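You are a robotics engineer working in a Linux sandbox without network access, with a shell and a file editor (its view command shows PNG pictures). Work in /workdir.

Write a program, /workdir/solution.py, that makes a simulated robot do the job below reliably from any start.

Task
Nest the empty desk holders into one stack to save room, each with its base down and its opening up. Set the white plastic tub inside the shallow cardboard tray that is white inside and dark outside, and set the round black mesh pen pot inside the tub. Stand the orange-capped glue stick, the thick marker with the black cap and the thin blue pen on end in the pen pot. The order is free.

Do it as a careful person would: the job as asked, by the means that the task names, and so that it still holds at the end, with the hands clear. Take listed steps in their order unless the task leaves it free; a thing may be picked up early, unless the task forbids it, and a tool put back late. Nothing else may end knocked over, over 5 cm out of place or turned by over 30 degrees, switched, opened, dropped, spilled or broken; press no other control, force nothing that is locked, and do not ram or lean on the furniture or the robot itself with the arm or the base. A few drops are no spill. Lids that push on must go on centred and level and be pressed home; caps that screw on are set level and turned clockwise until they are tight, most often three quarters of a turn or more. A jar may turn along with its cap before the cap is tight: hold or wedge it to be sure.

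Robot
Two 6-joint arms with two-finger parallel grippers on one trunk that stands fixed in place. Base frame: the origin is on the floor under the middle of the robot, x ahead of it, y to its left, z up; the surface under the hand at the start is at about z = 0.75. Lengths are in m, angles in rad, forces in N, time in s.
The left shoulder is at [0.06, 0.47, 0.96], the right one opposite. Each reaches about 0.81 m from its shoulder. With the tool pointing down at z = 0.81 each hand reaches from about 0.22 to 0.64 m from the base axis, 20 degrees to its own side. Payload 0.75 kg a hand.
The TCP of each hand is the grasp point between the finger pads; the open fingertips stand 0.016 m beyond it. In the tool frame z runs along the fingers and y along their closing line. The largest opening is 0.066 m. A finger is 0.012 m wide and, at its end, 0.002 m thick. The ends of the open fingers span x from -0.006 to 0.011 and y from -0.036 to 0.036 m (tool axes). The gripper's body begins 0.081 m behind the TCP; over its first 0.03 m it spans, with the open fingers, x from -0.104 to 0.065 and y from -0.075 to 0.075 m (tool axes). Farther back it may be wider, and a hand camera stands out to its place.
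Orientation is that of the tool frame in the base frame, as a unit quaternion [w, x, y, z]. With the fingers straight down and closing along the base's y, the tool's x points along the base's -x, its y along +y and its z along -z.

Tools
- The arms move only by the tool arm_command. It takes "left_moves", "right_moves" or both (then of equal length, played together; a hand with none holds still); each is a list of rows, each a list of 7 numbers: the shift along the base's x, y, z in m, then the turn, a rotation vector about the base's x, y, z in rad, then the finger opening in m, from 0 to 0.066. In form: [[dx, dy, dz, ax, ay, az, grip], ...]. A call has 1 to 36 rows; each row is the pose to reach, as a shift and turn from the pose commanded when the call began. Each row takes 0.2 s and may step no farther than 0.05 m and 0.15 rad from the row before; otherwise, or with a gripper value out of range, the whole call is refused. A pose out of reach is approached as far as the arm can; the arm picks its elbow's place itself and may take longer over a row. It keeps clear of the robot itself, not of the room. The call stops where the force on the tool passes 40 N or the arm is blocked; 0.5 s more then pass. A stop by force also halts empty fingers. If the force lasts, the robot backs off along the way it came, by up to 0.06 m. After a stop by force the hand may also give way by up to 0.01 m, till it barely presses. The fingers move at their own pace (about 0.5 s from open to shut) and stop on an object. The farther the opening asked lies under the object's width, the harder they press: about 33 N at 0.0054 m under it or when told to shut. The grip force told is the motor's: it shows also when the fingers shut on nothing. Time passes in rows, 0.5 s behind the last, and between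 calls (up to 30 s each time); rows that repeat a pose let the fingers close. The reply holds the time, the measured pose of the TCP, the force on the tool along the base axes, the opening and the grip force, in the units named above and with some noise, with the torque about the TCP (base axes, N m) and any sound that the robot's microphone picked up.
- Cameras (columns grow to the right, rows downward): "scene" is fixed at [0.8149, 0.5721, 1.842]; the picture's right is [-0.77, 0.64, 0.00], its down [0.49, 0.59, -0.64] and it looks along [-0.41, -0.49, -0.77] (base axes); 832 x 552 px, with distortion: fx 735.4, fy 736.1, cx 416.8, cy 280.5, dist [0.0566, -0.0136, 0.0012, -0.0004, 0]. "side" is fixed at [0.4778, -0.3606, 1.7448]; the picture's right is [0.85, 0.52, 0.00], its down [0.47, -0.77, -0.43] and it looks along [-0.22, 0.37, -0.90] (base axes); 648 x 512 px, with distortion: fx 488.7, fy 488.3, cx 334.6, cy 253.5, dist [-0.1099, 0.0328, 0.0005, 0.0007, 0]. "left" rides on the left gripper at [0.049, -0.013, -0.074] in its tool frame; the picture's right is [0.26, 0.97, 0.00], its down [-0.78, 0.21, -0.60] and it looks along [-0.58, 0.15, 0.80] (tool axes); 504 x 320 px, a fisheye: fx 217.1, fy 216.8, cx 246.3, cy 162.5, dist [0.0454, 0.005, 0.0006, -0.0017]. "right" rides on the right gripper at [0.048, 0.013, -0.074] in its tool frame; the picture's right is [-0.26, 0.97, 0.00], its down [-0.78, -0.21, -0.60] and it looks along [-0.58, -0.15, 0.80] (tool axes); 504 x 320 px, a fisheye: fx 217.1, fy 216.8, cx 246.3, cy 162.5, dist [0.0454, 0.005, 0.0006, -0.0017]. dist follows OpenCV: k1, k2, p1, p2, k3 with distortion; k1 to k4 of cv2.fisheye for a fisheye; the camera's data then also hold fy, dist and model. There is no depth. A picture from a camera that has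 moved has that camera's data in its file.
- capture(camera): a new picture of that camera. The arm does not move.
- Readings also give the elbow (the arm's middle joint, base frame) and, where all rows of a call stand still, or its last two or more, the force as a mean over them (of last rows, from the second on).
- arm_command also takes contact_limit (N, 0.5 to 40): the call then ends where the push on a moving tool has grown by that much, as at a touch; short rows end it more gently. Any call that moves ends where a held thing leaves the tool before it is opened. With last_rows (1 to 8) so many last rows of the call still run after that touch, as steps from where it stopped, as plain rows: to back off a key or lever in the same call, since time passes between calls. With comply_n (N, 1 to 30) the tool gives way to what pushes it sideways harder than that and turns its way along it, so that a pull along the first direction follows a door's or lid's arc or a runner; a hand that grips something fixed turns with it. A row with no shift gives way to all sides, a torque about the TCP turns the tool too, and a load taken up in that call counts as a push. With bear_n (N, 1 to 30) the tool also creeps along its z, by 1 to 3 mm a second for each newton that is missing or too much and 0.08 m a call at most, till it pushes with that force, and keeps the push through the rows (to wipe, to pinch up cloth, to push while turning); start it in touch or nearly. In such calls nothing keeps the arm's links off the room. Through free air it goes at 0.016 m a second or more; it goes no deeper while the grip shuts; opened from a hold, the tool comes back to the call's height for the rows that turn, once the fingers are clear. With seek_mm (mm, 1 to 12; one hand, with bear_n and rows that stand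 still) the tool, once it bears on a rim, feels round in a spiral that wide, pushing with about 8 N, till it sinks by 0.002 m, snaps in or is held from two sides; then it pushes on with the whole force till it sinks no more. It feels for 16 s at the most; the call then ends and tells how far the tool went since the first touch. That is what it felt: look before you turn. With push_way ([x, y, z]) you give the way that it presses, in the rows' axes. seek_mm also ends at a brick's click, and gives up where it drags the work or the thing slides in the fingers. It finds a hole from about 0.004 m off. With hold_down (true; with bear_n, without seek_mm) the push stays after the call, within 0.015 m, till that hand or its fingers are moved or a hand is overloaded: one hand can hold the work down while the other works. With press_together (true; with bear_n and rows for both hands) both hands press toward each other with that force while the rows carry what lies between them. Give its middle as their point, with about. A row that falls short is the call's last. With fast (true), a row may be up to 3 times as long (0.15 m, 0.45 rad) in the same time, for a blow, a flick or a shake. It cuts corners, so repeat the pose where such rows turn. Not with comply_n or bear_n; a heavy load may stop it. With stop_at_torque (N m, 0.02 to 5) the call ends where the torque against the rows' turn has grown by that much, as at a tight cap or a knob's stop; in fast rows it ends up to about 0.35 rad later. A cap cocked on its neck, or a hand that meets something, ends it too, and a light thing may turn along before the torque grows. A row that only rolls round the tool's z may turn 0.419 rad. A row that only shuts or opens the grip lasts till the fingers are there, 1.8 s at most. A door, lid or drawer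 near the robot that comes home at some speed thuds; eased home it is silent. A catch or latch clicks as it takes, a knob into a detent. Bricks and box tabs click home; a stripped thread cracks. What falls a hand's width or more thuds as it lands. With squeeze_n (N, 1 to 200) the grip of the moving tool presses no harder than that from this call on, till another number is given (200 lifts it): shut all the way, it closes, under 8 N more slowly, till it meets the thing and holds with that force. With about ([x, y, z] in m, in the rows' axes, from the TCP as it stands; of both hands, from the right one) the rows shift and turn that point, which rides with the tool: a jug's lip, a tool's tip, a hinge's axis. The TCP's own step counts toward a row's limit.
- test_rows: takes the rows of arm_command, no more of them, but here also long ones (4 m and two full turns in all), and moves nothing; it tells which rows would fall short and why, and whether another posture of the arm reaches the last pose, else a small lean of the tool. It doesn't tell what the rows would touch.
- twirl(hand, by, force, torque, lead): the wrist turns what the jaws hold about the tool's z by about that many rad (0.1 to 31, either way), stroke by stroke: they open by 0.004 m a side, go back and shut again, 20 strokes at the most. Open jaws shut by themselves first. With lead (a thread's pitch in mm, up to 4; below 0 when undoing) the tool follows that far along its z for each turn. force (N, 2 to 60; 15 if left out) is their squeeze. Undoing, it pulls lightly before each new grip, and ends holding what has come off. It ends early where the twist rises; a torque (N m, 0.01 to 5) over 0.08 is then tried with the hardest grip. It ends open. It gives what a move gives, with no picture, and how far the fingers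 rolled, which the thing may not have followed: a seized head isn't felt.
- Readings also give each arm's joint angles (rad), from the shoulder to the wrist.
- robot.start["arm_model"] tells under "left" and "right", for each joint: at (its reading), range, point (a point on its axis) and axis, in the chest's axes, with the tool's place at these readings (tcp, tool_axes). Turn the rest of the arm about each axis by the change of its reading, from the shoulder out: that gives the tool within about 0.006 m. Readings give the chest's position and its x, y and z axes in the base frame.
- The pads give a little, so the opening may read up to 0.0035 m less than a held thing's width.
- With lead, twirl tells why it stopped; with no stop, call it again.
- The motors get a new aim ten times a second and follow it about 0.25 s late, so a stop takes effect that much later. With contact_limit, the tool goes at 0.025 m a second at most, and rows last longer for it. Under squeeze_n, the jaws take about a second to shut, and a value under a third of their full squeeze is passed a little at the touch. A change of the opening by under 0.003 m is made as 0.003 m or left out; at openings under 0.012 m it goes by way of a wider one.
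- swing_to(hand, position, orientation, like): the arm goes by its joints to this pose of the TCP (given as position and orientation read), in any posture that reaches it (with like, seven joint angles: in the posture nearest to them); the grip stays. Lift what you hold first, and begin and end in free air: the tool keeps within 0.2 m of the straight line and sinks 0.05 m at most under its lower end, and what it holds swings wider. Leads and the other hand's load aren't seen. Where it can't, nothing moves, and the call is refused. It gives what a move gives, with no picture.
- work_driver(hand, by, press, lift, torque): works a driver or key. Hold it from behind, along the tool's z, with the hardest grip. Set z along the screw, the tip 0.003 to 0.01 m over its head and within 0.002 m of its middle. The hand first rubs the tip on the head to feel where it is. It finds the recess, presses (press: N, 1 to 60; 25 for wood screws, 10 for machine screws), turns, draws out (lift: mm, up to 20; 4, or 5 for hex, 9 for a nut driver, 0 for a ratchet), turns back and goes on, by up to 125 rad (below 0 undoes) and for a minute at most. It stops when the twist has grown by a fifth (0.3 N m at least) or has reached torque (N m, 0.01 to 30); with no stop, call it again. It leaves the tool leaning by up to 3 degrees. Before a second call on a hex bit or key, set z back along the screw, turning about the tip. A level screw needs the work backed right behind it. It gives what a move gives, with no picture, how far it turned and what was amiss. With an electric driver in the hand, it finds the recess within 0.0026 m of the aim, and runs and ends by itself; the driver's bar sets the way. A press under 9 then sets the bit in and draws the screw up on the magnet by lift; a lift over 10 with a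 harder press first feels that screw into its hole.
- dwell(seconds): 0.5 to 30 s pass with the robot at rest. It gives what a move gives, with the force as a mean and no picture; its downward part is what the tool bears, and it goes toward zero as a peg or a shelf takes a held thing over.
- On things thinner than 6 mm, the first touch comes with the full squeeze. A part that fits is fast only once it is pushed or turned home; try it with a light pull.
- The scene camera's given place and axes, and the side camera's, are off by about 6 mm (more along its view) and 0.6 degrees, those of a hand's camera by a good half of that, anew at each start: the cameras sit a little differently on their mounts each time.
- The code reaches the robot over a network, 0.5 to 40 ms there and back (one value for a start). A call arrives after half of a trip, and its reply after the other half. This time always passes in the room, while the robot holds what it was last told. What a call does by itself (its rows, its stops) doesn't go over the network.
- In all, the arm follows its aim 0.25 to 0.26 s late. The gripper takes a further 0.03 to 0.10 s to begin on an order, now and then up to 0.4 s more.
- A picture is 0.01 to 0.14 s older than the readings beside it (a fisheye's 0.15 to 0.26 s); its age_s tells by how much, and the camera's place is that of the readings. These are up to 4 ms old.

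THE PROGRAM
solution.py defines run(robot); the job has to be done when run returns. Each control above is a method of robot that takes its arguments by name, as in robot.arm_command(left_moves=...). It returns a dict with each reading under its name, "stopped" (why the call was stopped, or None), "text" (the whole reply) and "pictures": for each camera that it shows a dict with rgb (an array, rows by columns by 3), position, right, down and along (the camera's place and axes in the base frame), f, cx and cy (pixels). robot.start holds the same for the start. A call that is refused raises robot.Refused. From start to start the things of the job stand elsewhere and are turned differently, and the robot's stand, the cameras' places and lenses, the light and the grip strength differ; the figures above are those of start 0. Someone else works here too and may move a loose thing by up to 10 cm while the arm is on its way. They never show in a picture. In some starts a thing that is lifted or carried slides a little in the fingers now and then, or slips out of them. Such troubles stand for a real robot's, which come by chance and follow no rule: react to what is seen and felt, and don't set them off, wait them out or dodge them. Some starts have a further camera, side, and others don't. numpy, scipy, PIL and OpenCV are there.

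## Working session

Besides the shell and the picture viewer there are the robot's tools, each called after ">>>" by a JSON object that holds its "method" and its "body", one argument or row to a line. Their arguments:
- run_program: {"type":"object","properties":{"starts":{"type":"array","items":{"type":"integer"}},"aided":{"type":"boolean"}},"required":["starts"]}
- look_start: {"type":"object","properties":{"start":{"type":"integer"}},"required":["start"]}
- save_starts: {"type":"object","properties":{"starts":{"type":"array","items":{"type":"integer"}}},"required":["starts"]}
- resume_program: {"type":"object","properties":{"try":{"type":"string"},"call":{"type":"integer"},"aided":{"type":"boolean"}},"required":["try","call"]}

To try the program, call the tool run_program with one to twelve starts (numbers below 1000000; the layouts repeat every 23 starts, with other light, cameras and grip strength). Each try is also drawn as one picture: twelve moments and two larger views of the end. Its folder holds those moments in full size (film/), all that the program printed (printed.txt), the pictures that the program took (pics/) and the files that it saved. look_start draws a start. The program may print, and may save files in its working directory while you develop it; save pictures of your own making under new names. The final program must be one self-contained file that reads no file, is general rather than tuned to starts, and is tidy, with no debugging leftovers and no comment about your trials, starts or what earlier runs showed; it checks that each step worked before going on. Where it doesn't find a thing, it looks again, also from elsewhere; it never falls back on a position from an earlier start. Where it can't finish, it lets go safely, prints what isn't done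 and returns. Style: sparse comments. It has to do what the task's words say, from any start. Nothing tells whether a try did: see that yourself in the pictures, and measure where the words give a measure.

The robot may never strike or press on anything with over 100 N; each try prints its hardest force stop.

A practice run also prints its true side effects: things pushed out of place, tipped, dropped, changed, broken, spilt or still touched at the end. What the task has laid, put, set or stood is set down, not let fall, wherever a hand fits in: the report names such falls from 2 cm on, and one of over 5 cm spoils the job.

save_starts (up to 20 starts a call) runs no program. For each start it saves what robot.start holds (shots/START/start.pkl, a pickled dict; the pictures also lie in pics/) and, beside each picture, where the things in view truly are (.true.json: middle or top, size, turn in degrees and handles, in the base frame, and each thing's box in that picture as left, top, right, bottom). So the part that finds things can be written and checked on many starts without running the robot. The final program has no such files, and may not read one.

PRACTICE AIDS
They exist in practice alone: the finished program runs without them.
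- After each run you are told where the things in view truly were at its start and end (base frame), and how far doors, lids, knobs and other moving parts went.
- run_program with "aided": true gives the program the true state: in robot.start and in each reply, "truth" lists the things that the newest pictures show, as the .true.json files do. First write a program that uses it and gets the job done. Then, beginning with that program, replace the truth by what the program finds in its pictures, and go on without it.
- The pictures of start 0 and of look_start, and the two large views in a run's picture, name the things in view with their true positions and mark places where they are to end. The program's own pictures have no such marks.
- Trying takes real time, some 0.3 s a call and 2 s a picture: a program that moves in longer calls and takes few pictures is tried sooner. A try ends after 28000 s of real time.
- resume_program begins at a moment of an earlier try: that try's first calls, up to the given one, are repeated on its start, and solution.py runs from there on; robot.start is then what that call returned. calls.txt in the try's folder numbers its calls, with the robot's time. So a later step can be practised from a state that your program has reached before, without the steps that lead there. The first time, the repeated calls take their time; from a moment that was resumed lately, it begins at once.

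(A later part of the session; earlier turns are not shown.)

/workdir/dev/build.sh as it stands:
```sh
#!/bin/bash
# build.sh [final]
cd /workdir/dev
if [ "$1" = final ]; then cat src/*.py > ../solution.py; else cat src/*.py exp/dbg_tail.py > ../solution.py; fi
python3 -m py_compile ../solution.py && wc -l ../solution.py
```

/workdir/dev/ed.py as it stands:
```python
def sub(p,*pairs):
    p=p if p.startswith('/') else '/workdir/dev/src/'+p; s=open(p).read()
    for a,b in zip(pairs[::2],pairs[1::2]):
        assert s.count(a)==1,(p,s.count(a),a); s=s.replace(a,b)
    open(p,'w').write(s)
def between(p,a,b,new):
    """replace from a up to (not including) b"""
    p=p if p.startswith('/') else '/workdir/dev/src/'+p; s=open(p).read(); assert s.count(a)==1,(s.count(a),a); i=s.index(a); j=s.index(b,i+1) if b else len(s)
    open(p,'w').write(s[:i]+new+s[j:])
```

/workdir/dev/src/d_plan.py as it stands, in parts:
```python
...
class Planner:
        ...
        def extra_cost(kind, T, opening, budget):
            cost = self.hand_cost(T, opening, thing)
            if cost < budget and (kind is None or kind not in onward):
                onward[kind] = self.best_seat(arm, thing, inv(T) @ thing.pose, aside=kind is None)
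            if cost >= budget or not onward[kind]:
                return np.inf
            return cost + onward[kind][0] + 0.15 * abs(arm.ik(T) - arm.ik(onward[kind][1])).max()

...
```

```bash
cd /workdir/dev; cat src/g_job.py exp/dbg_tail.py
```

```text
WHOLE_DESK = ((0.18, -0.6), (0.74, 0.6))
LEFT_HALF = ((0.18, -0.1), (0.74, 0.58))
RIGHT_HALF = ((0.18, -0.6), (0.72, 0.05))
# x and y of the spot looked at, heading, slant, distance, spin
SURVEY = {
    "right": [(0.32, -0.25, 0, 0, 0.42, 0), (0.52, -0.22, 0, 22, 0.44, 0), (0.42, -0.28, 0, 5, 0.42, 80),
              (0.43, -0.05, 80, 25, 0.44, 0), (0.45, -0.15, 40, 30, 0.42, -80)],
    "left": [(0.25, 0.24, 0, 0, 0.38, 0), (0.4, 0.26, 0, 10, 0.4, 0), (0.54, 0.24, 0, 25, 0.38, 0),
             (0.44, 0.36, 0, 8, 0.36, 80), (0.42, 0.14, -40, 15, 0.36, -50), (0.42, -0.08, -80, 35, 0.46, 0),
             (0.52, 0.14, -30, 30, 0.38, 150), (0.45, 0.36, 90, 25, 0.34, 0), (0.3, 0.24, 180, 22, 0.32, 180)]}
ATTEMPTS = 6


def around(T, reach):
    return T[:2, 3] - reach, T[:2, 3] + reach


class Job:
    def __init__(self, robot):
        self.robot, self.desk = robot, Desk()
        self.arms = left, right = Arm(robot, "left"), Arm(robot, "right")
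        left.other, right.other = right, left
        self.planner, self.sight = Planner(self.desk, self.arms), Sight(self.desk, self.arms)

    def drive(self, arm, path, step):
        if path is None:
            raise Trouble(f"no free way for the {arm.name} arm")
        stopped = arm.follow(path, step)
        for hand in self.arms:
            if hand.load and (hand.width < hand.load.thinnest or hand is arm and "left the tool" in str(stopped)):
                lost, hand.load = hand.load, None
                lost.pose, lost.sure, lost.fell = self.desk.settled(lost, lost.pose), False, True
                self.withdraw(hand)
                raise Trouble(f"the {lost.name} slipped out of the fingers")
        if stopped:
            raise Trouble(f"the {arm.name} arm was stopped")

    def go(self, arm, T):
        self.drive(arm, self.planner.route(arm, T), 0.02 if arm.load else 0.028)

    def slide(self, arm, T, step=0.012):
        self.drive(arm, arm.line(arm.pose, T), step)

    def advance(self, arm, T, stride):
        """Goes straight toward T, stride by stride; tells whether something held the hand back."""
        start, drag = arm.pose, arm.force[2] if arm.force[2] > 3 else np.inf
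        count = int(distance(start, T) / stride) + 1
        for goal in (blend(start, T, (k + 1) / count) for k in range(count)):
            self.slide(arm, goal, stride / 3)
            if (arm.pose - goal)[2, 3] > 0.003 + 0.2 * stride or arm.force[2] > drag + 6.5:
                arm.relax()
                return True
            drag = min(drag, max(arm.force[2], 3))
        return False

    def withdraw(self, arm):
        T = arm.pose
        ways = (arm.line(T, shifted(T, length * way)) for length in (0.07, 0.05, 0.03)
                for way in ((backed(T, 1) - T)[:3, 3], -T[:3, 2]))
        self.drive(arm, next(filter(None, ways), None), 0.012)

    def park(self, arm):
        T = frame(tool(0), (0.3, 0.52 * arm.side, 1.08))
        if distance(arm.pose, T) > 0.03:
            self.go(arm, T)

    def picture(self, arm):
        return View(self.robot.capture(camera=arm.name)["pictures"][arm.name], arm)

    def scan(self, spin=0):
        """Pictures the whole desk from both hands."""
        views = []
        self.park(self.arms[0])
        for arm in self.arms[::-1]:
            arm.opening = OPEN
            for x, y, heading, slant, away, turn in SURVEY[arm.name]:
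                T = arm.eye_on(np.array([x, y, TABLE]), rad(heading), rad(slant), away, rad(turn + spin))
                if arm.ik(T) is not None:
                    self.go(arm, T)
                    views.append(self.picture(arm))
            self.park(arm)
        self.sight.begin(views)

    def look_round(self, point):
        """Pictures a place from several sides with a free hand."""
        spot, views = np.array([*point[:2], TABLE + 0.04]), []
        arm = min(self.arms, key=lambda hand: (bool(hand.load), norm(spot - hand.shoulder)))
        if not arm.other.load:
            self.park(arm.other)
        arm.opening = OPEN

        def dislike(way):
            nearness = [max(1 - norm(way - unit(spot - view.pose[:3, 3])) / 0.6, 0) for view in views]
            return 6 * sum(nearness) - 3 * way[2] ** 2 + self.sight.random.random()

        for _ in range(4):
            T = self.planner.vantage(arm, spot, 0.33, dislike, [arm.other.q])
            if T is not None:
                self.go(arm, T)
            views.append(self.picture(arm))
        self.sight.begin(views)

    def survey(self):
        desk = self.desk
        for spin in (0, -25):
            self.scan(spin)
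            self.sight.anchor({desk.tray: ((0.25, -0.4), (0.7, 0.4)), desk.tub: RIGHT_HALF})
            if desk.tray.sure and desk.tub.sure:
                break
            desk.tray.pose = desk.tub.pose = None
            self.sight = Sight(desk, self.arms)
        else:
            raise Trouble("the tray and the tub weren't found")
        desk.tub.home = desk.tub.pose
        for thing in (*desk.rods, desk.pot):
            self.sight.confirm(thing, self.sight.resting(thing, LEFT_HALF, [thing in desk.rods[1:]]))
        self.sight.clutter(LEFT_HALF)

    def adopt(self, thing, options, handicap=0.0):
        """Moves a thing, with what it holds, to the option that the pictures bear out, if there is one."""
        old, inside = thing.pose, self.desk.contents(thing)
        if self.sight.confirm(thing, options, handicap) and inside and norm((thing.pose - old)[:2, 3]) > 0.012:
            for content in inside:
                content.pose = shifted(content.pose, (thing.pose - old)[:3, 3] * (1, 1, 0))
        if not thing.sure and thing.potted:
            thing.sure = self.sight.glimpse(thing)
        return thing.sure

    def track(self, thing):
        """Tells whether the newest pictures show the thing near where it was."""
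        if thing.potted:
            return self.adopt(thing, self.sight.leaning(thing))
        if self.desk.propped(thing):
            return self.adopt(thing, [(thing.pose, spread(thing.pose, (2, 2, 2), (4, 4, 2)))])
        options = self.sight.resting(thing, around(thing.pose, 0.12), [not thing.standing], thing.pose)
        return self.adopt(thing, options, handicap=0.05)

    def seek(self, thing, area):
        """Tells whether the newest pictures show the thing in an area, in any posture."""
        desk, sight = self.desk, self.sight
        for other in desk.bins():
            if other is not thing and sight.support(other)[1] > 0.6 and not any(arm.load is other for arm in self.arms):
                self.track(other)
        options = sight.resting(thing, area, [False] * (thing not in desk.rods[1:]) + [True] * thing.round)
        options += [(T, spread(T, (5, 5, 5), (8, 8, 8))) for T, _ in options[:1]]
        if thing is not desk.tray and thing.pose is not None:
            options += sight.toppled(thing, around(thing.pose, 0.18))
        if isinstance(thing, Rod) and desk.pot.pose is not None:
            options += sight.leaning(thing)
        return self.adopt(thing, options)

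    def find(self, thing):
        if thing.pose is not None:
            self.look_round(thing.pose[:3, 3])
            if self.seek(thing, around(thing.pose, 0.2)):
                return
        if not any(arm.load for arm in self.arms) and not thing.potted:
            self.scan(self.sight.random.uniform(-30, 30))
            if self.seek(thing, WHOLE_DESK):
                return
        raise Trouble(f"the {thing.name} wasn't found")

    def choose_grasp(self, thing):
        """The arm, TCP pose and opening; the farther arm helps out where the nearer one has no good grasp."""
        near, options = self.planner.nearest_arm(thing.pose[:3, 3]), []
        for arm in (near, near.other):
            grasp = None if options and options[0][0] < 4 else self.planner.best_grasp(arm, thing)
            if grasp:
                options.append((grasp[0] + (arm is not near), arm, *grasp[2:]))
        if not options:
            raise Trouble(f"the {thing.name} is out of reach")
        return min(options, key=lambda option: option[0])[1:]

    def approach(self, thing):
        """Brings an open hand just above the thing, looking twice on the way; gives the arm and its grasp."""
        for _ in range(4):
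            arm, T, arm.opening = self.choose_grasp(thing)
            if ball_gap(arm.other.balls(arm.other.q), arm.balls(arm.ik(backed(T, 0.06)))) < 0.08:
                self.park(arm.other)
            for height, move in ((0.06, self.go), (0.038, self.slide)):
                move(arm, backed(T, height))
                self.sight.begin([self.picture(arm)])
                before = thing.pose[:3, 3]
                if not self.track(thing) or norm(thing.pose[:3, 3] - before) > 0.025:
                    self.withdraw(arm)
                    self.find(thing)
                    break
                grasp = self.planner.best_grasp(arm, thing, T)
                if not grasp or distance(T, grasp[2]) > 0.02:
                    self.withdraw(arm)
                    break
                T = grasp[2]
            else:
                return arm, T
        raise Trouble(f"the {thing.name} wasn't seen steadily")

    def fetch(self, thing):
        arm, T = self.approach(thing)
        opening, low = arm.opening, T[2, 3] < TABLE + 0.036 and not self.desk.propped(thing)
        self.slide(arm, backed(T, 0.03), 0.006)
        blocked = self.advance(arm, backed(T, 0.008 * low), 0.016)
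        if low and not blocked:
            self.advance(arm, backed(T, -0.02), 0.007)
        if not blocked:
            arm.grip(0)
        if blocked or not thing.thinnest < arm.width < thing.thinnest + 0.012:
            thing.sure = False
            self.planner.misses.append(T)
            arm.grip(opening)
            self.withdraw(arm)
            raise Trouble(f"the fingers missed the {thing.name}")
        arm.load, arm.hold, thing.fell = thing, thing.centred(inv(arm.pose) @ thing.pose), False
        self.slide(arm, self.planner.lift(arm))
        return arm

    def watch(self, arm, seat, across):
        """Brings the other hand's camera to where it sees the load above its holder, square to a direction."""
        thing = arm.load
        busy = [arm.q, arm.ik(seat), arm.ik(shifted(seat, self.planner.rise(thing) * UP))]
        target = (seat @ arm.hold)[:3, 3] * (1, 1, 0) + (0.88 if isinstance(thing, Rod) else 0.86) * UP

        def dislike(way):
            return 6 * abs(unit(way[:2]) @ unit(across[:2])) ** 2 + 4 * abs(way[2] + 0.65) + self.sight.random.random() / 2

        T = self.planner.vantage(arm.other, target, 0.36 if thing is self.desk.tub else 0.26, dislike, busy)
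        arm.other.opening = OPEN
        if T is not None and distance(T, arm.other.pose) > 0.03:
            self.go(arm.other, T)

    def inspect(self, arm, seat=None):
        """Measures where the holder is and how the load sits in the fingers; with a seat, from one more side."""
        thing, views = arm.load, [self.picture(hand) for hand in (arm, arm.other)]
        if seat is not None:
            self.watch(arm, seat, thing.holder.pose[:3, 3] - views[1].pose[:3, 3])
            views.append(self.picture(arm.other))
        self.sight.begin(views)
        self.track(thing.holder)
        if self.sight.confirm(thing, self.sight.gripped(arm), handicap=0.08):
            arm.hold = inv(arm.pose) @ thing.pose

    def seat(self, arm, former=None):
        best = self.planner.best_seat(arm, arm.load, arm.hold, former)
        if not best:
            raise Trouble(f"no way to set the {arm.load.name} into the {arm.load.holder.name}")
        return best[1]

    def line_up(self, arm):
        """Brings the load just above its holder, looking twice on the way; gives the TCP pose at its seat."""
        thing, T = arm.load, self.seat(arm)
        for _ in range(4):
            self.watch(arm, T, np.cross(T[:3, 1], UP))
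            for drop, move in ((0, self.go), (0.016, self.slide)):
                move(arm, shifted(T, (self.planner.rise(thing) - drop) * UP))
                self.inspect(arm, T if isinstance(thing, Rod) else None)
                if not thing.holder.sure:
                    raise Trouble(f"the {thing.holder.name} isn't where it was")
                aimed, T = T, self.seat(arm, T)
                if distance(aimed, T) > 0.02:
                    break
            else:
                return T
        raise Trouble(f"the {thing.name} wasn't lined up")

    def deliver(self, arm):
        thing, T = arm.load, self.line_up(arm)
        above = shifted(T, (self.planner.rise(thing) - 0.018) * UP)
        self.slide(arm, above, 0.006)
        touched = self.advance(arm, shifted(T, 0.008 * UP), 0.02) or self.advance(arm, shifted(T, -0.024 * UP), 0.007)
        if isinstance(thing, Bin):
            self.inspect(arm)
        if not (touched and thing.placed):
            self.slide(arm, above)
            raise Trouble(f"the {thing.name} didn't come to rest in the {thing.holder.name}")
        self.let_go(arm)
        self.sight.begin([self.picture(hand) for hand in self.arms])
        self.track(thing.holder)
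        self.track(thing)

    def let_go(self, arm):
        thing, arm.load = arm.load, None
        arm.grip(self.planner.release(thing))
        self.withdraw(arm)

    def put_back(self, arm):
        """Sets the load down where it is easy to take again or, with no way there, right under the hand."""
        rest = self.planner.best_seat(arm, arm.load, arm.hold, aside=True)
        path = rest and self.planner.route(arm, shifted(rest[1], 0.04 * UP))
        if path:
            self.drive(arm, path, 0.02)
        self.advance(arm, shifted(arm.pose, (TABLE - 0.02 - arm.load.foot) * UP), 0.01)
        arm.load.sure, arm.load.returns = False, arm.load.returns + 1
        self.let_go(arm)

    def attempt(self, action, *arguments):
        try:
            action(*arguments)
        except (Trouble, self.robot.Refused) as trouble:
            print(f"Setback: {trouble}.")

    def empty_hands(self):
        for arm in self.arms * 3:
            if arm.load:
                self.attempt(self.put_back, arm)

    def proceed(self, thing):
        """Takes a thing from wherever it is now into its holder."""
        arm = next((arm for arm in self.arms if arm.load is thing), None)
        for each in [thing.holder] + [thing] * (not arm):
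            if not each.sure:
                self.find(each)
        if arm or not thing.placed:
            arm = arm or self.fetch(thing)
            (self.deliver if self.planner.best_seat(arm, thing, arm.hold) else self.put_back)(arm)

    def place(self, thing):
        for count in range(1, ATTEMPTS + 1):
            self.attempt(self.proceed, thing)
            if thing.sure and thing.placed and not any(arm.load for arm in self.arms):
                return
            if count % 3 == 0:
                self.empty_hands()

    def review(self):
        """Looks at the stack from several sides and follows up every thing in it."""
        self.look_round((self.desk.pot if self.desk.pot.placed else self.desk.tub).pose[:3, 3])
        for thing in self.desk.things:
            if thing is self.desk.tray or thing.placed:
                self.track(thing)

    def unfinished(self):
        return [thing for thing in self.desk.things[1:] if not (thing.sure and thing.placed)]

    def work(self):
        self.survey()
        for _ in range(2):
            for thing in self.unfinished():
                if thing.holder is self.desk.tray or thing.holder.placed:
                    self.place(thing)
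            self.attempt(self.review)
            if not self.unfinished():
                break

    def run(self):
        self.attempt(self.work)
        self.empty_hands()
        for arm in self.arms:
            self.attempt(self.park, arm)
        for thing in self.unfinished():
            print(f"Not done: the {thing.name} isn't seen in the {thing.holder.name}.")


def run(robot):
    Job(robot).run()


# ---------------- development wrapper ----------------
import pickle, time, traceback, functools, os
_f = open(os.environ.get('DBG', 'dbg.txt'), 'w'); _depth = [0]; _J = [None]
np.set_printoptions(precision=1, suppress=True, linewidth=200)
NAMES = ['cardboard tray', 'white tub', 'pen pot', 'glue stick', 'marker pen', 'pen']
def dbg(*a): print(f'{_J[0].robot.n:3d}' + ' ' * _depth[0], *a, file=_f, flush=True)
class Rec:
    def __init__(s, robot):
        s.r = robot; s.start = robot.start; s.Refused = robot.Refused; s.all = [('start', {}, robot.start)]; s.last = dict(robot.start); s.truth = {}; s.n = 0; s.upd(robot.start)
    def upd(s, r):
        for t in r.get('truth', []) or []:
            if 'top' not in t: s.truth[t['name']] = dict(t, n=s.n)
    def __getattr__(s, name):
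        def call(**kw):
            r = getattr(s.r, name)(**kw); s.last.update(r); s.n += 1; s.all.append((name, kw, dict(s.last, pictures=r.get('pictures', {}), truth=r.get('truth')))); s.upd(r)
            if r.get('stopped') and ('contact_limit' not in kw or 'left the' in r['stopped']): dbg('STOP', r['stopped'][:150])
            return r
        return call
    def save(s):
        if 'DBG' not in os.environ: pickle.dump(s.all, open('log.pkl', 'wb'))
def _mid(th, T): return apply(T, UP * th.height / 2) if isinstance(th, Bin) else T[:3, 3]
def _st(th):
    J = _J[0]
    if th.pose is None: return f'{th.name}: None'
    t = J.robot.truth.get(NAMES[J.desk.things.index(th)]); f, v = J.sight.support(th); c = _mid(th, th.pose)
    s = f'{th.name} @{(c*1e3).round().astype(int)} lean {np.degrees(np.arccos(abs(th.pose[2,2]))):.0f} sup {f:.2f}/{v:.2f}'
    if t: s += f" err {((c-t['centre'])*1e3).round().astype(int)} tilt {t.get('tilt')}" + ('' if J.robot.n - t['n'] < 2 else f" (old {t['n']})")
    return s
def _desc(T): return f"{(T[:3,3]*1e3).round().astype(int)} h{np.degrees(bearing(T[:3,2])):.0f} t{np.degrees(np.arccos(-T[2,2])):.0f} {'camlow' if T[2,0]<0 else 'camhi'}"
def _wrap(cls, name, post=None, pre=None):
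    if not hasattr(cls, name): return
    f = getattr(cls, name)
    def g(self, *a, **k):
        if pre: dbg(name, pre(self, *a, **k))
        _depth[0] += 1; t0 = time.time()
        try: r = f(self, *a, **k)
        except Trouble as e:
            if not getattr(e, 'told', 0): dbg('TROUBLE', name, e); e.told = 1
            raise
        finally: _depth[0] -= 1
        if post: dbg(name, post(self, r, *a, **k), f'({time.time()-t0:.0f}s)' if time.time() - t0 > 2.5 and cls is not Job else '')
        return r
    setattr(cls, name, g)
def _mv(J, r, arm, T, *a, **k): return f"{arm.name[0]} {_desc(T)} e{((arm.pose-T)[:3,3]*1e3).round().astype(int)} {np.degrees(norm(turn_between(T,arm.pose))):.1f}d w{arm.width*1e3:.1f}" + (' TOUCH' if r else '') + (f' lag{_lag}' if r is not None else '')
_wrap(Job, 'go', _mv); _wrap(Job, 'advance', _mv)
_sl = Job.slide; _wrap(Job, 'slide', _mv); _sv = Job.slide; _adv = Job.advance; _lag = []
def _quiet(J, arm, T, *a): _sl(J, arm, T, *a); _lag.append(round((arm.pose - T)[2, 3] * 1e3))
def _advance(J, arm, T, stride):
    Job.slide = _quiet; _lag.clear()
    try: return _adv(J, arm, T, stride)
    finally: Job.slide = _sv
Job.advance = _advance
_wrap(Job, 'survey', lambda J, r, *a: '\n      '.join([''] + [_st(t) for t in J.desk.things] + [f"clutter {(J.desk.clutter*1e3).round().astype(int).tolist()} stamp {J.robot.truth.get('rubber stamp',{}).get('centre')}"]))
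_wrap(Job, 'track', lambda J, r, th, *a, **k: f'{r} {_st(th)}')
_wrap(Job, 'find', lambda J, r, th, *a, **k: _st(th), lambda J, th, *a, **k: th.name)
_wrap(Job, 'fetch', None, lambda J, th: f'=== {th.name}')
_wrap(Job, 'review', None, lambda J: '===')
_wrap(Job, 'seek', lambda J, r, th, *a, **k: f'{r} {_st(th)}')
_wrap(Job, 'inspect', lambda J, r, arm, *a, **k: f'{arm.load.sure} {_st(arm.load)} hold {(_mid(arm.load,arm.hold)*1e3).round().astype(int)} {arm.hold[:3,2].round(2).tolist()}')
_wrap(Job, 'put_back', None, lambda J, a: '==='); _wrap(Job, 'place'); _wrap(Job, 'deliver')
_wrap(Planner, 'best_grasp', lambda P, r, *a, **k: r and f'{r[0]:.1f} {_desc(r[2])}')
_snaps = []; _pic = Job.picture; _begin = Sight.begin
def _picture(J, arm):
    v = _pic(J, arm); v.n = J.robot.n; return v
def _snap(S, views):
    if views and hasattr(views[0], 'n'):
        th = S.desk.things
        _snaps.append(dict(shots=[v.n for v in views], post=S.posterior.copy(), things=[(t.pose, t.sure) for t in th], clutter=S.desk.clutter,
                           arms=[(a.offset, a.mount, a.load and th.index(a.load), a.hold, a.opening) for a in S.arms]))
    _begin(S, views)
Job.picture = _picture; Sight.begin = _snap
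def run(robot):
    robot = Rec(robot); _J[0] = Job(robot)
    try: _J[0].run()
    except Exception:
        print(traceback.format_exc()[-400:]); dbg(traceback.format_exc())
    finally:
        robot.save(); pickle.dump(_snaps, open(os.environ.get('SNAP', 'snaps.pkl'), 'wb'))
```

```bash
cd /workdir/dev; python3 - <<'E'
from ed import *
between('src/d_plan.py','    best = None\n    for cost, *option in sorted','class Planner','''    best, limit = None, np.inf
    for cost, *option in sorted(options, key=lambda option: option[0]):
        if cost >= limit:
            break
        cost += extra_cost(*option, limit - cost)
        if cost < limit:
            best, limit = (cost, *option), cost
    return best


''')
E
sed -n 20,42p src/d_plan.py; ./build.sh; df -h /workdir | tail -1; du -sh ../runs
```

```text
    return (norm(A[:, None, :3] - B[:, :3], axis=-1) - A[:, None, 3] - B[:, 3]).min()


def cheapest(options, extra_cost):
    """The option, a tuple that begins with its cost, that is best when the dearer-to-reckon rest is added."""
    best = None
    for cost, *option in sorted(options, key=lambda option: option[0]):
        if best and cost >= best[0]:
            break
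        cost += extra_cost(*option, (best[0] if best else np.inf) - cost)
        if cost < (best[0] if best else np.inf):
            best = cost, *option
    return best


class Planner:
    def __init__(self, desk, arms):
        self.desk, self.arms = desk, arms
        self.misses = []

    def nearest_arm(self, point):
        return min(self.arms, key=lambda arm: norm(point - arm.shoulder))

1571 ../solution.py
/dev/vda        252G  4.2G   77G   6% /
2.3G	../runsTraceback (most recent call last):
  File "<stdin>", line 2, in <module>
  File "/workdir/dev/ed.py", line 8, in between
    p=p if p.startswith('/') else '/workdir/dev/src/'+p; s=open(p).read(); assert s.count(a)==1,(s.count(a),a); i=s.index(a); j=s.index(b,i+1) if b else len(s)
                                                           ~~~~^^^
FileNotFoundError: [Errno 2] No such file or directory: '/workdir/dev/src/src/d_plan.py'
```

```bash
cd /workdir/dev; cat ed.py; python3 - <<'E'
from ed import *
between('d_plan.py','    best = None\n    for cost, *option in sorted','class Planner','''    best, limit = None, np.inf
    for cost, *option in sorted(options, key=lambda option: option[0]):
        if cost >= limit:
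            break
        cost += extra_cost(*option, limit - cost)
        if cost < limit:
            best, limit = (cost, *option), cost
    return best


''')
E
sed -n 22,38p src/d_plan.py; ./build.sh
```

```text
def sub(p,*pairs):
    p=p if p.startswith('/') else '/workdir/dev/src/'+p; s=open(p).read()
    for a,b in zip(pairs[::2],pairs[1::2]):
        assert s.count(a)==1,(p,s.count(a),a); s=s.replace(a,b)
    open(p,'w').write(s)
def between(p,a,b,new):
    """replace from a up to (not including) b"""
    p=p if p.startswith('/') else '/workdir/dev/src/'+p; s=open(p).read(); assert s.count(a)==1,(s.count(a),a); i=s.index(a); j=s.index(b,i+1) if b else len(s)
    open(p,'w').write(s[:i]+new+s[j:])

def cheapest(options, extra_cost):
    """The option, a tuple that begins with its cost, that is best when the dearer-to-reckon rest is added."""
    best, limit = None, np.inf
    for cost, *option in sorted(options, key=lambda option: option[0]):
        if cost >= limit:
            break
        cost += extra_cost(*option, limit - cost)
        if cost < limit:
            best, limit = (cost, *option), cost
    return best


class Planner:
    def __init__(self, desk, arms):
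        self.desk, self.arms = desk, arms
        self.misses = []
1571 ../solution.py
```

>>> {"method": "run_program", "body": {
  "starts": [110,93,85,86,88,89,90,91],
  "aided": true
}}

```text
start 110: the program ran to its end; ended at 627 s after 312 calls; force stops 0; side effects: none; picture: runs/015_start110/film.png
truly, at the start (base frame, m): white tub middle [0.444, -0.325, 0.8], turned 172.0 degrees; cardboard tray top [0.538, -0.072, 0.751], turned 87.0 degrees; pen pot middle [0.283, 0.141, 0.799], turned -17.0 degrees; white tub top [0.444, -0.325, 0.753], turned 172.0 degrees; glue stick middle [0.511, 0.186, 0.798], turned -176.0 degrees; pen pot top [0.283, 0.141, 0.754], turned -17.0 degrees; marker pen middle [0.616, 0.112, 0.759], turned 18.0 degrees; pen middle [0.462, 0.243, 0.755], turned -13.0 degrees; cardboard tray middle [0.546, -0.075, 0.773], turned 87.0 degrees; rubber stamp middle [0.546, 0.321, 0.789], turned -104.0 degrees; loose job slip middle [0.367, 0.419, 0.751], its own corners [[0.336, 0.475, 0.75], [0.325, 0.371, 0.75], [0.398, 0.363, 0.75], [0.409, 0.467, 0.75]], 100% lying open; ink pad middle [0.523, 0.432, 0.757], turned -92.0 degrees; slip pad middle [0.659, 0.213, 0.754], turned -89.0 degrees; ink pad lid middle [0.597, 0.43, 0.755], turned to 178.0 degrees (shut 0.0, open 178.0); loose order slip middle [0.675, 0.382, 0.75], its own corners [[0.641, 0.437, 0.75], [0.636, 0.332, 0.75], [0.709, 0.328, 0.75], [0.715, 0.433, 0.75]], 100% lying open; paper scrap middle [0.436, -0.483, 0.752], turned 175.0 degrees
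truly, at the end (base frame, m): white tub middle [0.508, -0.038, 0.802], turned 178.0 degrees; cardboard tray top [0.538, -0.072, 0.751], turned 87.0 degrees; pen pot middle [0.471, -0.034, 0.804], turned 90.0 degrees; white tub top [0.508, -0.038, 0.754], turned 178.0 degrees; glue stick middle [0.476, -0.043, 0.807], turned 134.0 degrees; pen pot top [0.471, -0.034, 0.759], turned 90.0 degrees; marker pen middle [0.471, -0.016, 0.826], turned -110.0 degrees; pen middle [0.443, -0.034, 0.829], turned 17.0 degrees; paper scrap middle [0.413, -0.528, 0.752], turned 156.0 degrees; paper scrap middle [0.431, -0.544, 0.751], turned -134.0 degrees; paper scrap middle [0.437, -0.522, 0.753], turned -175.0 degrees; loose job slip middle [0.367, 0.419, 0.751], its own corners [[0.336, 0.475, 0.75], [0.325, 0.371, 0.75], [0.398, 0.363, 0.75], [0.409, 0.467, 0.75]], 100% lying open; paper scrap middle [0.436, -0.483, 0.752], turned 175.0 degrees; ink pad middle [0.523, 0.432, 0.757], turned -92.0 degrees; stapler arm middle [0.593, -0.632, 0.79], turned to -0.0 degrees (shut 0.0, open 5.0); staple magazine middle [0.594, -0.616, 0.774], slid to 0.0 (shut 0.0, open 0.06)
truly, parts that move: ink pad lid turns from 0 (shut) to 178 (open) degrees: 178 at the start, 178 to 178 on the way, 178 at the end; stapler arm turns from 0 (shut) to 5 (open) degrees: -0 at the start, -0 to -0 on the way, -0 at the end; staple magazine slides from 0 (shut) to 60 (open) mm: 0 at the start, 0 to 0 on the way, 0 at the end; staple carrier turns from 0 (shut) to 10 (open) degrees: -0 at the start, -0 to -0 on the way, -0 at the end; punch lever turns from 0 (shut) to 17 (open) degrees: -0 at the start, -0 to -0 on the way, -0 at the end; punch pins slides from 0 (shut) to 9 (open) mm: -0 at the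 start, -0 to -0 on the way, -0 at the end

start 93: the program ran to its end; ended at 519 s after 247 calls; force stops 0; side effects: none; picture: runs/015_start93/film.png
truly, at the start (base frame, m): white tub middle [0.313, -0.397, 0.8], turned -2.0 degrees; cardboard tray top [0.417, -0.127, 0.751], turned -97.0 degrees; pen pot middle [0.285, 0.212, 0.799], turned -111.0 degrees; white tub top [0.313, -0.397, 0.753], turned -2.0 degrees; glue stick middle [0.502, 0.137, 0.798], turned 147.0 degrees; pen pot top [0.285, 0.212, 0.754], turned -111.0 degrees; marker pen middle [0.566, 0.05, 0.759], turned 0.0 degrees; pen middle [0.445, 0.202, 0.755], turned 172.0 degrees; cardboard tray middle [0.409, -0.124, 0.773], turned -97.0 degrees; loose job slip middle [0.322, 0.344, 0.751], its own corners [[0.294, 0.402, 0.75], [0.278, 0.298, 0.75], [0.351, 0.287, 0.75], [0.367, 0.391, 0.75]], 100% lying open; rubber stamp middle [0.499, 0.266, 0.789], turned -107.0 degrees
truly, at the end (base frame, m): white tub middle [0.373, -0.09, 0.802], turned -8.0 degrees; cardboard tray top [0.417, -0.127, 0.751], turned -97.0 degrees; pen pot middle [0.335, -0.087, 0.804], turned -112.0 degrees; white tub top [0.373, -0.09, 0.754], turned -8.0 degrees; glue stick middle [0.343, -0.101, 0.807], turned 127.0 degrees; marker pen middle [0.354, -0.083, 0.824], turned 158.0 degrees; pen middle [0.333, -0.079, 0.818], turned 52.0 degrees; paper scrap middle [0.346, -0.56, 0.752], turned 172.0 degrees; paper scrap middle [0.321, -0.603, 0.752], turned 153.0 degrees; paper scrap middle [0.345, -0.599, 0.753], turned -178.0 degrees; paper scrap middle [0.338, -0.621, 0.751], turned -137.0 degrees; loose job slip middle [0.322, 0.344, 0.751], its own corners [[0.294, 0.402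, 0.75], [0.278, 0.298, 0.75], [0.351, 0.287, 0.75], [0.367, 0.391, 0.75]], 100% lying open; stapler arm middle [0.495, -0.717, 0.79], turned to -0.0 degrees (shut 0.0, open 5.0); ink pad middle [0.483, 0.377, 0.757], turned -95.0 degrees; staple magazine middle [0.497, -0.701, 0.774], slid to 0.0 (shut 0.0, open 0.06); stapler middle [0.495, -0.718, 0.758], turned 173.0 degrees
truly, parts that move: ink pad lid turns from 0 (shut) to 178 (open) degrees: 178 at the start, 178 to 178 on the way, 178 at the end; stapler arm turns from 0 (shut) to 5 (open) degrees: -0 at the start, -0 to -0 on the way, -0 at the end; staple magazine slides from 0 (shut) to 60 (open) mm: 0 at the start, 0 to 0 on the way, 0 at the end; punch lever turns from 0 (shut) to 17 (open) degrees: -0 at the start, -0 to -0 on the way, -0 at the end; punch pins slides from 0 (shut) to 9 (open) mm: -0 at the start, -0 to -0 on the way, -0 at the end
Setback: the marker is out of reach.
Setback: the marker is out of reach.
Setback: the marker is out of reach.
Setback: the marker is out of reach.
Setback: the marker is out of reach.
Setback: the marker is out of reach.
Not done: the marker isn't seen in the pen pot.

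start 85: the program ran to its end; ended at 419 s after 219 calls; force stops 0; side effects: none; picture: runs/015_start85/film.png
truly, at the start (base frame, m): white tub middle [0.474, -0.259, 0.8], turned 163.0 degrees; cardboard tray top [0.494, 0.006, 0.751], turned -89.0 degrees; pen pot middle [0.378, 0.231, 0.799], turned 176.0 degrees; white tub top [0.474, -0.259, 0.753], turned 163.0 degrees; glue stick middle [0.422, 0.323, 0.798], turned 21.0 degrees; pen pot top [0.378, 0.231, 0.754], turned 176.0 degrees; marker pen middle [0.533, 0.233, 0.759], turned 100.0 degrees; pen middle [0.476, 0.345, 0.755], turned 88.0 degrees; paper scrap middle [0.479, -0.49, 0.751], turned -130.0 degrees; paper scrap middle [0.46, -0.474, 0.752], turned 161.0 degrees; paper scrap middle [0.484, -0.467, 0.753], turned -170.0 degrees; third printed page middle [0.339, -0.869, 0.75], its own corners [[0.447, -0.691, 0.75], [0.231, -0.691, 0.75], [0.231, -1.047, 0.754], [0.447, -1.047, 0.752]], 100% lying open; second printed page middle [0.341, -0.87, 0.751], its own corners [[0.451, -0.693, 0.75], [0.235, -0.691, 0.75], [0.232, -1.047, 0.754], [0.448, -1.049, 0.752]], 100% lying open; first printed page middle [0.34, -0.872, 0.751], its own corners [[0.449, -0.694, 0.751], [0.233, -0.693, 0.751], [0.232, -1.049, 0.755], [0.448, -1.05, 0.753]], 100% lying open; paper scrap middle [0.479, -0.428, 0.752], turned 179.0 degrees; rubber stamp middle [0.525, 0.406, 0.789], turned -99.0 degrees
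truly, at the end (base frame, m): white tub middle [0.447, 0.01, 0.802], turned -180.0 degrees; cardboard tray top [0.494, 0.006, 0.751], turned -89.0 degrees; pen pot middle [0.411, 0.008, 0.804], turned 136.0 degrees; white tub top [0.447, 0.01, 0.754], turned -180.0 degrees; glue stick middle [0.415, -0.007, 0.807], turned 19.0 degrees; pen pot top [0.411, 0.008, 0.759], turned 136.0 degrees; marker pen middle [0.418, 0.03, 0.827], turned 55.0 degrees; pen middle [0.416, 0.012, 0.817], turned -168.0 degrees; loose job slip middle [0.339, 0.466, 0.751], its own corners [[0.303, 0.519, 0.75], [0.301, 0.414, 0.75], [0.375, 0.412, 0.75], [0.377, 0.517, 0.75]], 100% lying open; paper scrap middle [0.46, -0.474, 0.752], turned 161.0 degrees; ink pad middle [0.494, 0.515, 0.757], turned -87.0 degrees; paper scrap middle [0.479, -0.49, 0.751], turned -130.0 degrees; paper scrap middle [0.484, -0.467, 0.753], turned -170.0 degrees; paper scrap middle [0.479, -0.428, 0.752], turned 179.0 degrees; rubber stamp middle [0.525, 0.406, 0.789], turned -99.0 degrees; ink pad lid middle [0.568, 0.518, 0.755], turned to 178.0 degrees (shut 0.0, open 178.0)
truly, parts that move: stapler arm turns from 0 (shut) to 5 (open) degrees: -0 at the start, -0 to -0 on the way, -0 at the end; ink pad lid turns from 0 (shut) to 178 (open) degrees: 178 at the start, 178 to 178 on the way, 178 at the end; staple magazine slides from 0 (shut) to 60 (open) mm: 0 at the start, 0 to 0 on the way, 0 at the end; staple carrier turns from 0 (shut) to 10 (open) degrees: -0 at the start, -0 to -0 on the way, -0 at the end; punch lever turns from 0 (shut) to 17 (open) degrees: -0 at the start, -0 to -0 on the way, -0 at the end

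start 86: the program ran to its end; ended at 413 s after 216 calls; force stops 0; side effects: none; picture: runs/015_start86/film.png
truly, at the start (base frame, m): white tub middle [0.426, -0.28, 0.8], turned 169.0 degrees; cardboard tray top [0.424, -0.022, 0.751], turned -91.0 degrees; pen pot middle [0.318, 0.217, 0.799], turned -112.0 degrees; white tub top [0.426, -0.28, 0.753], turned 169.0 degrees; glue stick middle [0.451, 0.174, 0.798], turned -158.0 degrees; pen pot top [0.318, 0.217, 0.754], turned -112.0 degrees; marker pen middle [0.571, 0.172, 0.759], turned -4.0 degrees; pen middle [0.329, 0.318, 0.755], turned -23.0 degrees; cardboard tray middle [0.416, -0.019, 0.773], turned -91.0 degrees; rubber stamp middle [0.468, 0.377, 0.789], turned -101.0 degrees; loose job slip middle [0.284, 0.433, 0.751], its own corners [[0.25, 0.488, 0.75], [0.244, 0.383, 0.75], [0.318, 0.379, 0.75], [0.324, 0.483, 0.75]], 100% lying open; slip pad middle [0.586, 0.274, 0.754], turned -86.0 degrees; ink pad middle [0.441, 0.487, 0.757], turned -89.0 degrees; paper scrap middle [0.396, -0.465, 0.752], turned 178.0 degrees; ink pad lid middle [0.515, 0.488, 0.755], turned to 178.0 degrees (shut 0.0, open 178.0); loose order slip middle [0.594, 0.411, 0.75], its own corners [[0.557, 0.464, 0.75], [0.557, 0.359, 0.75], [0.631, 0.358, 0.75], [0.631, 0.463, 0.75]], 100% lying open
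truly, at the end (base frame, m): white tub middle [0.396, -0.018, 0.802], turned 179.0 degrees; cardboard tray top [0.424, -0.022, 0.751], turned -91.0 degrees; pen pot middle [0.358, -0.017, 0.804], turned -152.0 degrees; white tub top [0.396, -0.018, 0.754], turned 179.0 degrees; glue stick middle [0.36, -0.03, 0.807], turned 158.0 degrees; pen pot top [0.358, -0.017, 0.759], turned -152.0 degrees; marker pen middle [0.359, 0.003, 0.826], turned -93.0 degrees; pen middle [0.338, -0.02, 0.83], turned 8.0 degrees; paper scrap middle [0.375, -0.51, 0.752], turned 159.0 degrees; loose job slip middle [0.284, 0.433, 0.751], its own corners [[0.25, 0.488, 0.75], [0.244, 0.383, 0.75], [0.318, 0.379, 0.75], [0.324, 0.483, 0.75]], 100% lying open; paper scrap middle [0.394, -0.526, 0.751], turned -132.0 degrees; paper scrap middle [0.399, -0.504, 0.753], turned -172.0 degrees; paper scrap middle [0.396, -0.465, 0.752], turned 178.0 degrees; ink pad middle [0.441, 0.487, 0.757], turned -89.0 degrees; rubber stamp middle [0.468, 0.377, 0.789], turned -101.0 degrees; ink pad lid middle [0.515, 0.488, 0.755], turned to 178.0 degrees (shut 0.0, open 178.0)
truly, parts that move: ink pad lid turns from 0 (shut) to 178 (open) degrees: 178 at the start, 178 to 178 on the way, 178 at the end; stapler arm turns from 0 (shut) to 5 (open) degrees: -0 at the start, -0 to -0 on the way, -0 at the end; staple magazine slides from 0 (shut) to 60 (open) mm: 0 at the start, 0 to 0 on the way, 0 at the end; staple carrier turns from 0 (shut) to 10 (open) degrees: -0 at the start, -0 to -0 on the way, -0 at the end; punch lever turns from 0 (shut) to 17 (open) degrees: -0 at the start, -0 to -0 on the way, -0 at the end; punch pins slides from 0 (shut) to 9 (open) mm: -0 at the start, -0 to -0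 on the way, -0 at the end

start 88: the program ran to its end; ended at 941 s after 417 calls; force stops 0; side effects: none; picture: runs/015_start88/film.png
truly, at the start (base frame, m): white tub middle [0.405, -0.237, 0.8], turned -180.0 degrees; cardboard tray top [0.434, -0.036, 0.751], turned -90.0 degrees; pen pot middle [0.337, 0.176, 0.799], turned -6.0 degrees; white tub top [0.405, -0.237, 0.753], turned -180.0 degrees; glue stick middle [0.423, 0.228, 0.798], turned 121.0 degrees; pen pot top [0.337, 0.176, 0.754], turned -6.0 degrees; marker pen middle [0.562, 0.146, 0.759], turned 7.0 degrees; pen middle [0.328, 0.312, 0.755], turned 142.0 degrees; rubber stamp middle [0.466, 0.364, 0.789], turned -100.0 degrees; cardboard tray middle [0.425, -0.034, 0.773], turned -90.0 degrees; slip pad middle [0.587, 0.265, 0.754], turned -85.0 degrees; loose job slip middle [0.28, 0.456, 0.751], its own corners [[0.245, 0.51, 0.75], [0.242, 0.405, 0.75], [0.316, 0.403, 0.75], [0.319, 0.508, 0.75]], 100% lying open; ink pad middle [0.435, 0.473, 0.757], turned -88.0 degrees; ink pad lid middle [0.509, 0.476, 0.755], turned to 178.0 degrees (shut 0.0, open 178.0); loose order slip middle [0.59, 0.444, 0.75], its own corners [[0.552, 0.495, 0.75], [0.555, 0.39, 0.75], [0.629, 0.392, 0.75], [0.626, 0.497, 0.75]], 100% lying open
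truly, at the end (base frame, m): white tub middle [0.387, -0.033, 0.802], turned 180.0 degrees; cardboard tray top [0.434, -0.036, 0.751], turned -90.0 degrees; pen pot middle [0.348, -0.037, 0.804], turned 9.0 degrees; glue stick middle [0.348, -0.053, 0.807], turned 100.0 degrees; pen pot top [0.348, -0.037, 0.759], turned 9.0 degrees; marker pen middle [0.368, -0.044, 0.825], turned 121.0 degrees; pen middle [0.353, -0.031, 0.818], turned 179.0 degrees; loose job slip middle [0.28, 0.456, 0.751], its own corners [[0.245, 0.51, 0.75], [0.242, 0.405, 0.75], [0.316, 0.403, 0.75], [0.319, 0.508, 0.75]], 100% lying open; paper scrap middle [0.399, -0.484, 0.752], turned 160.0 degrees; ink pad middle [0.435, 0.473, 0.757], turned -88.0 degrees; paper scrap middle [0.418, -0.499, 0.751], turned -130.0 degrees; paper scrap middle [0.423, -0.477, 0.753], turned -170.0 degrees; paper scrap middle [0.419, -0.438, 0.752], turned 179.0 degrees; rubber stamp middle [0.466, 0.364, 0.789], turned -100.0 degrees; ink pad lid middle [0.509, 0.476, 0.755], turned to 178.0 degrees (shut 0.0, open 178.0); stapler arm middle [0.586, -0.574, 0.79], turned to -0.0 degrees (shut 0.0, open 5.0)
truly, parts that move: ink pad lid turns from 0 (shut) to 178 (open) degrees: 178 at the start, 178 to 178 on the way, 178 at the end; staple magazine slides from 0 (shut) to 60 (open) mm: 0 at the start, 0 to 0 on the way, 0 at the end; stapler arm turns from 0 (shut) to 5 (open) degrees: -0 at the start, -0 to -0 on the way, -0 at the end; staple carrier turns from 0 (shut) to 10 (open) degrees: -0 at the start, -0 to -0 on the way, -0 at the end; punch lever turns from 0 (shut) to 17 (open) degrees: -0 at the start, -0 to -0 on the way, -0 at the end; punch pins slides from 0 (shut) to 9 (open) mm: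 -0 at the start, -0 to -0 on the way, -0 at the end
Setback: the marker slipped out of the fingers.
Setback: the marker wasn't found.
Setback: the marker wasn't found.
Setback: the marker is out of reach.
Setback: the marker is out of reach.
Setback: the marker is out of reach.
Setback: the marker is out of reach.
Not done: the marker isn't seen in the pen pot.

start 89: the program ran to its end; ended at 400 s after 215 calls; force stops 0; side effects: none; picture: runs/015_start89/film.png
truly, at the start (base frame, m): white tub middle [0.474, -0.263, 0.8], turned -11.0 degrees; cardboard tray top [0.497, -0.009, 0.751], turned -89.0 degrees; pen pot middle [0.244, 0.254, 0.799], turned -140.0 degrees; white tub top [0.474, -0.263, 0.753], turned -11.0 degrees; glue stick middle [0.448, 0.153, 0.798], turned -154.0 degrees; pen pot top [0.244, 0.254, 0.754], turned -140.0 degrees; marker pen middle [0.527, 0.282, 0.759], turned 35.0 degrees; pen middle [0.393, 0.34, 0.755], turned 84.0 degrees; rubber stamp middle [0.525, 0.391, 0.789], turned -99.0 degrees; loose job slip middle [0.339, 0.472, 0.751], its own corners [[0.303, 0.525, 0.75], [0.301, 0.42, 0.75], [0.375, 0.419, 0.75], [0.377, 0.524, 0.75]], 100% lying open; cardboard tray middle [0.489, -0.007, 0.773], turned -89.0 degrees; ink pad middle [0.493, 0.5, 0.757], turned -87.0 degrees; slip pad middle [0.647, 0.293, 0.754], turned -84.0 degrees; ink pad lid middle [0.568, 0.504, 0.755], turned to 178.0 degrees (shut 0.0, open 178.0); loose order slip middle [0.649, 0.462, 0.75], its own corners [[0.61, 0.514, 0.75], [0.614, 0.409, 0.75], [0.688, 0.411, 0.75], [0.684, 0.516, 0.75]], 100% lying open
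truly, at the end (base frame, m): white tub middle [0.452, -0.004, 0.802], turned 1.0 degrees; cardboard tray top [0.497, -0.009, 0.751], turned -89.0 degrees; pen pot middle [0.412, -0.003, 0.804], turned -118.0 degrees; white tub top [0.452, -0.004, 0.754], turned 1.0 degrees; glue stick middle [0.416, -0.014, 0.807], turned -164.0 degrees; pen pot top [0.412, -0.003, 0.759], turned -118.0 degrees; marker pen middle [0.406, 0.015, 0.826], turned -84.0 degrees; pen middle [0.406, 0.001, 0.818], turned 12.0 degrees; loose job slip middle [0.339, 0.472, 0.751], its own corners [[0.303, 0.525, 0.75], [0.301, 0.42, 0.75], [0.375, 0.419, 0.75], [0.377, 0.524, 0.75]], 100% lying open; paper scrap middle [0.467, -0.467, 0.752], turned 161.0 degrees; ink pad middle [0.493, 0.5, 0.757], turned -87.0 degrees; paper scrap middle [0.487, -0.482, 0.751], turned -129.0 degrees; paper scrap middle [0.491, -0.459, 0.753], turned -170.0 degrees; paper scrap middle [0.486, -0.421, 0.752], turned 180.0 degrees; rubber stamp middle [0.525, 0.391, 0.789], turned -99.0 degrees; ink pad lid middle [0.568, 0.504, 0.755], turned to 178.0 degrees (shut 0.0, open 178.0)
truly, parts that move: ink pad lid turns from 0 (shut) to 178 (open) degrees: 178 at the start, 178 to 178 on the way, 178 at the end; stapler arm turns from 0 (shut) to 5 (open) degrees: -0 at the start, -0 to -0 on the way, -0 at the end; staple magazine slides from 0 (shut) to 60 (open) mm: 0 at the start, 0 to 0 on the way, 0 at the end; staple carrier turns from 0 (shut) to 10 (open) degrees: -0 at the start, -0 to -0 on the way, -0 at the end; punch lever turns from 0 (shut) to 17 (open) degrees: -0 at the start, -0 to -0 on the way, -0 at the end

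start 90: the program ran to its end; ended at 404 s after 218 calls; force stops 0; side effects: none; picture: runs/015_start90/film.png
truly, at the start (base frame, m): white tub middle [0.396, -0.232, 0.8], turned 177.0 degrees; cardboard tray top [0.438, -0.034, 0.751], turned -93.0 degrees; pen pot middle [0.284, 0.286, 0.799], turned -136.0 degrees; white tub top [0.396, -0.232, 0.753], turned 177.0 degrees; glue stick middle [0.407, 0.287, 0.798], turned 12.0 degrees; pen pot top [0.284, 0.286, 0.754], turned -136.0 degrees; marker pen middle [0.548, 0.131, 0.759], turned -12.0 degrees; pen middle [0.457, 0.224, 0.755], turned 3.0 degrees; rubber stamp middle [0.497, 0.363, 0.789], turned -103.0 degrees; ink pad middle [0.474, 0.474, 0.757], turned -91.0 degrees; ink pad lid middle [0.548, 0.472, 0.755], turned to 178.0 degrees (shut 0.0, open 178.0); loose job slip middle [0.316, 0.423, 0.751], its own corners [[0.284, 0.479, 0.75], [0.274, 0.374, 0.75], [0.347, 0.367, 0.75], [0.357, 0.472, 0.75]], 100% lying open; slip pad middle [0.611, 0.256, 0.754], turned -88.0 degrees; loose order slip middle [0.624, 0.389, 0.75], its own corners [[0.589, 0.443, 0.75], [0.585, 0.338, 0.75], [0.659, 0.335, 0.75], [0.663, 0.44, 0.75]], 100% lying open; cardboard tray middle [0.43, -0.031, 0.773], turned -93.0 degrees; letter tray middle [0.818, 0.359, 0.782], turned 180.0 degrees
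truly, at the end (base frame, m): white tub middle [0.392, -0.026, 0.802], turned 175.0 degrees; cardboard tray top [0.438, -0.034, 0.751], turned -94.0 degrees; pen pot middle [0.354, -0.024, 0.804], turned 173.0 degrees; white tub top [0.392, -0.026, 0.754], turned 175.0 degrees; glue stick middle [0.365, -0.033, 0.807], turned -33.0 degrees; pen pot top [0.354, -0.024, 0.759], turned 173.0 degrees; marker pen middle [0.357, -0.005, 0.826], turned -93.0 degrees; pen middle [0.326, -0.026, 0.829], turned 20.0 degrees; paper scrap middle [0.37, -0.523, 0.752], turned 157.0 degrees; paper scrap middle [0.394, -0.517, 0.753], turned -174.0 degrees; paper scrap middle [0.388, -0.54, 0.751], turned -134.0 degrees; paper scrap middle [0.393, -0.479, 0.752], turned 175.0 degrees; loose job slip middle [0.316, 0.423, 0.751], its own corners [[0.284, 0.479, 0.75], [0.274, 0.374, 0.75], [0.347, 0.367, 0.75], [0.357, 0.472, 0.75]], 100% lying open; ink pad middle [0.474, 0.474, 0.757], turned -91.0 degrees; stapler arm middle [0.551, -0.626, 0.79], turned to -0.0 degrees (shut 0.0, open 5.0); rubber stamp middle [0.497, 0.363, 0.789], turned -103.0 degrees
truly, parts that move: ink pad lid turns from 0 (shut) to 178 (open) degrees: 178 at the start, 178 to 178 on the way, 178 at the end; stapler arm turns from 0 (shut) to 5 (open) degrees: -0 at the start, -0 to -0 on the way, -0 at the end; staple magazine slides from 0 (shut) to 60 (open) mm: 0 at the start, 0 to 0 on the way, 0 at the end; staple carrier turns from 0 (shut) to 10 (open) degrees: -0 at the start, -0 to -0 on the way, -0 at the end; punch lever turns from 0 (shut) to 17 (open) degrees: -0 at the start, -0 to -0 on the way, -0 at the end; punch pins slides from 0 (shut) to 9 (open) mm: -0 at the start, -0 to -0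 on the way, -0 at the end

start 91: the program ran to its end; ended at 409 s after 217 calls; force stops 0; side effects: none; picture: runs/015_start91/film.png
truly, at the start (base frame, m): white tub middle [0.305, -0.337, 0.8], turned -7.0 degrees; cardboard tray top [0.437, -0.055, 0.751], turned -90.0 degrees; pen pot middle [0.328, 0.156, 0.799], turned 20.0 degrees; white tub top [0.305, -0.337, 0.753], turned -7.0 degrees; glue stick middle [0.519, 0.254, 0.798], turned -129.0 degrees; pen pot top [0.328, 0.156, 0.754], turned 20.0 degrees; marker pen middle [0.547, 0.135, 0.759], turned -180.0 degrees; pen middle [0.343, 0.311, 0.755], turned 154.0 degrees; loose job slip middle [0.286, 0.414, 0.751], its own corners [[0.251, 0.468, 0.75], [0.247, 0.363, 0.75], [0.321, 0.361, 0.75], [0.325, 0.466, 0.75]], 100% lying open; paper scrap middle [0.4, -0.526, 0.752], turned 160.0 degrees; paper scrap middle [0.42, -0.48, 0.752], turned 179.0 degrees; paper scrap middle [0.424, -0.519, 0.753], turned -171.0 degrees; paper scrap middle [0.419, -0.542, 0.751], turned -130.0 degrees; ink pad middle [0.441, 0.454, 0.757], turned -88.0 degrees; rubber stamp middle [0.471, 0.345, 0.789], turned -100.0 degrees; ink pad lid middle [0.515, 0.457, 0.755], turned to 178.0 degrees (shut 0.0, open 178.0)
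truly, at the end (base frame, m): white tub middle [0.389, -0.033, 0.802], turned 0.0 degrees; cardboard tray top [0.437, -0.055, 0.751], turned -90.0 degrees; pen pot middle [0.354, -0.041, 0.804], turned 29.0 degrees; white tub top [0.389, -0.033, 0.754], turned 0.0 degrees; glue stick middle [0.358, -0.052, 0.807], turned -171.0 degrees; pen pot top [0.354, -0.041, 0.759], turned 29.0 degrees; marker pen middle [0.354, -0.022, 0.826], turned -122.0 degrees; pen middle [0.325, -0.039, 0.829], turned -13.0 degrees; paper scrap middle [0.4, -0.526, 0.752], turned 160.0 degrees; paper scrap middle [0.424, -0.519, 0.753], turned -171.0 degrees; paper scrap middle [0.419, -0.542, 0.751], turned -130.0 degrees; paper scrap middle [0.42, -0.48, 0.752], turned 179.0 degrees; loose job slip middle [0.286, 0.414, 0.751], its own corners [[0.251, 0.468, 0.75], [0.247, 0.363, 0.75], [0.321, 0.361, 0.75], [0.325, 0.466, 0.75]], 100% lying open; ink pad middle [0.441, 0.454, 0.757], turned -88.0 degrees; rubber stamp middle [0.471, 0.345, 0.789], turned -100.0 degrees; ink pad lid middle [0.515, 0.457, 0.755], turned to 178.0 degrees (shut 0.0, open 178.0)
truly, parts that move: ink pad lid turns from 0 (shut) to 178 (open) degrees: 178 at the start, 178 to 178 on the way, 178 at the end; stapler arm turns from 0 (shut) to 5 (open) degrees: -0 at the start, -0 to -0 on the way, -0 at the end; staple magazine slides from 0 (shut) to 60 (open) mm: 0 at the start, 0 to 0 on the way, 0 at the end; punch lever turns from 0 (shut) to 17 (open) degrees: -0 at the start, -0 to -0 on the way, -0 at the end; punch pins slides from 0 (shut) to 9 (open) mm: -0 at the start, -0 to -0 on the way, -0 at the end
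```

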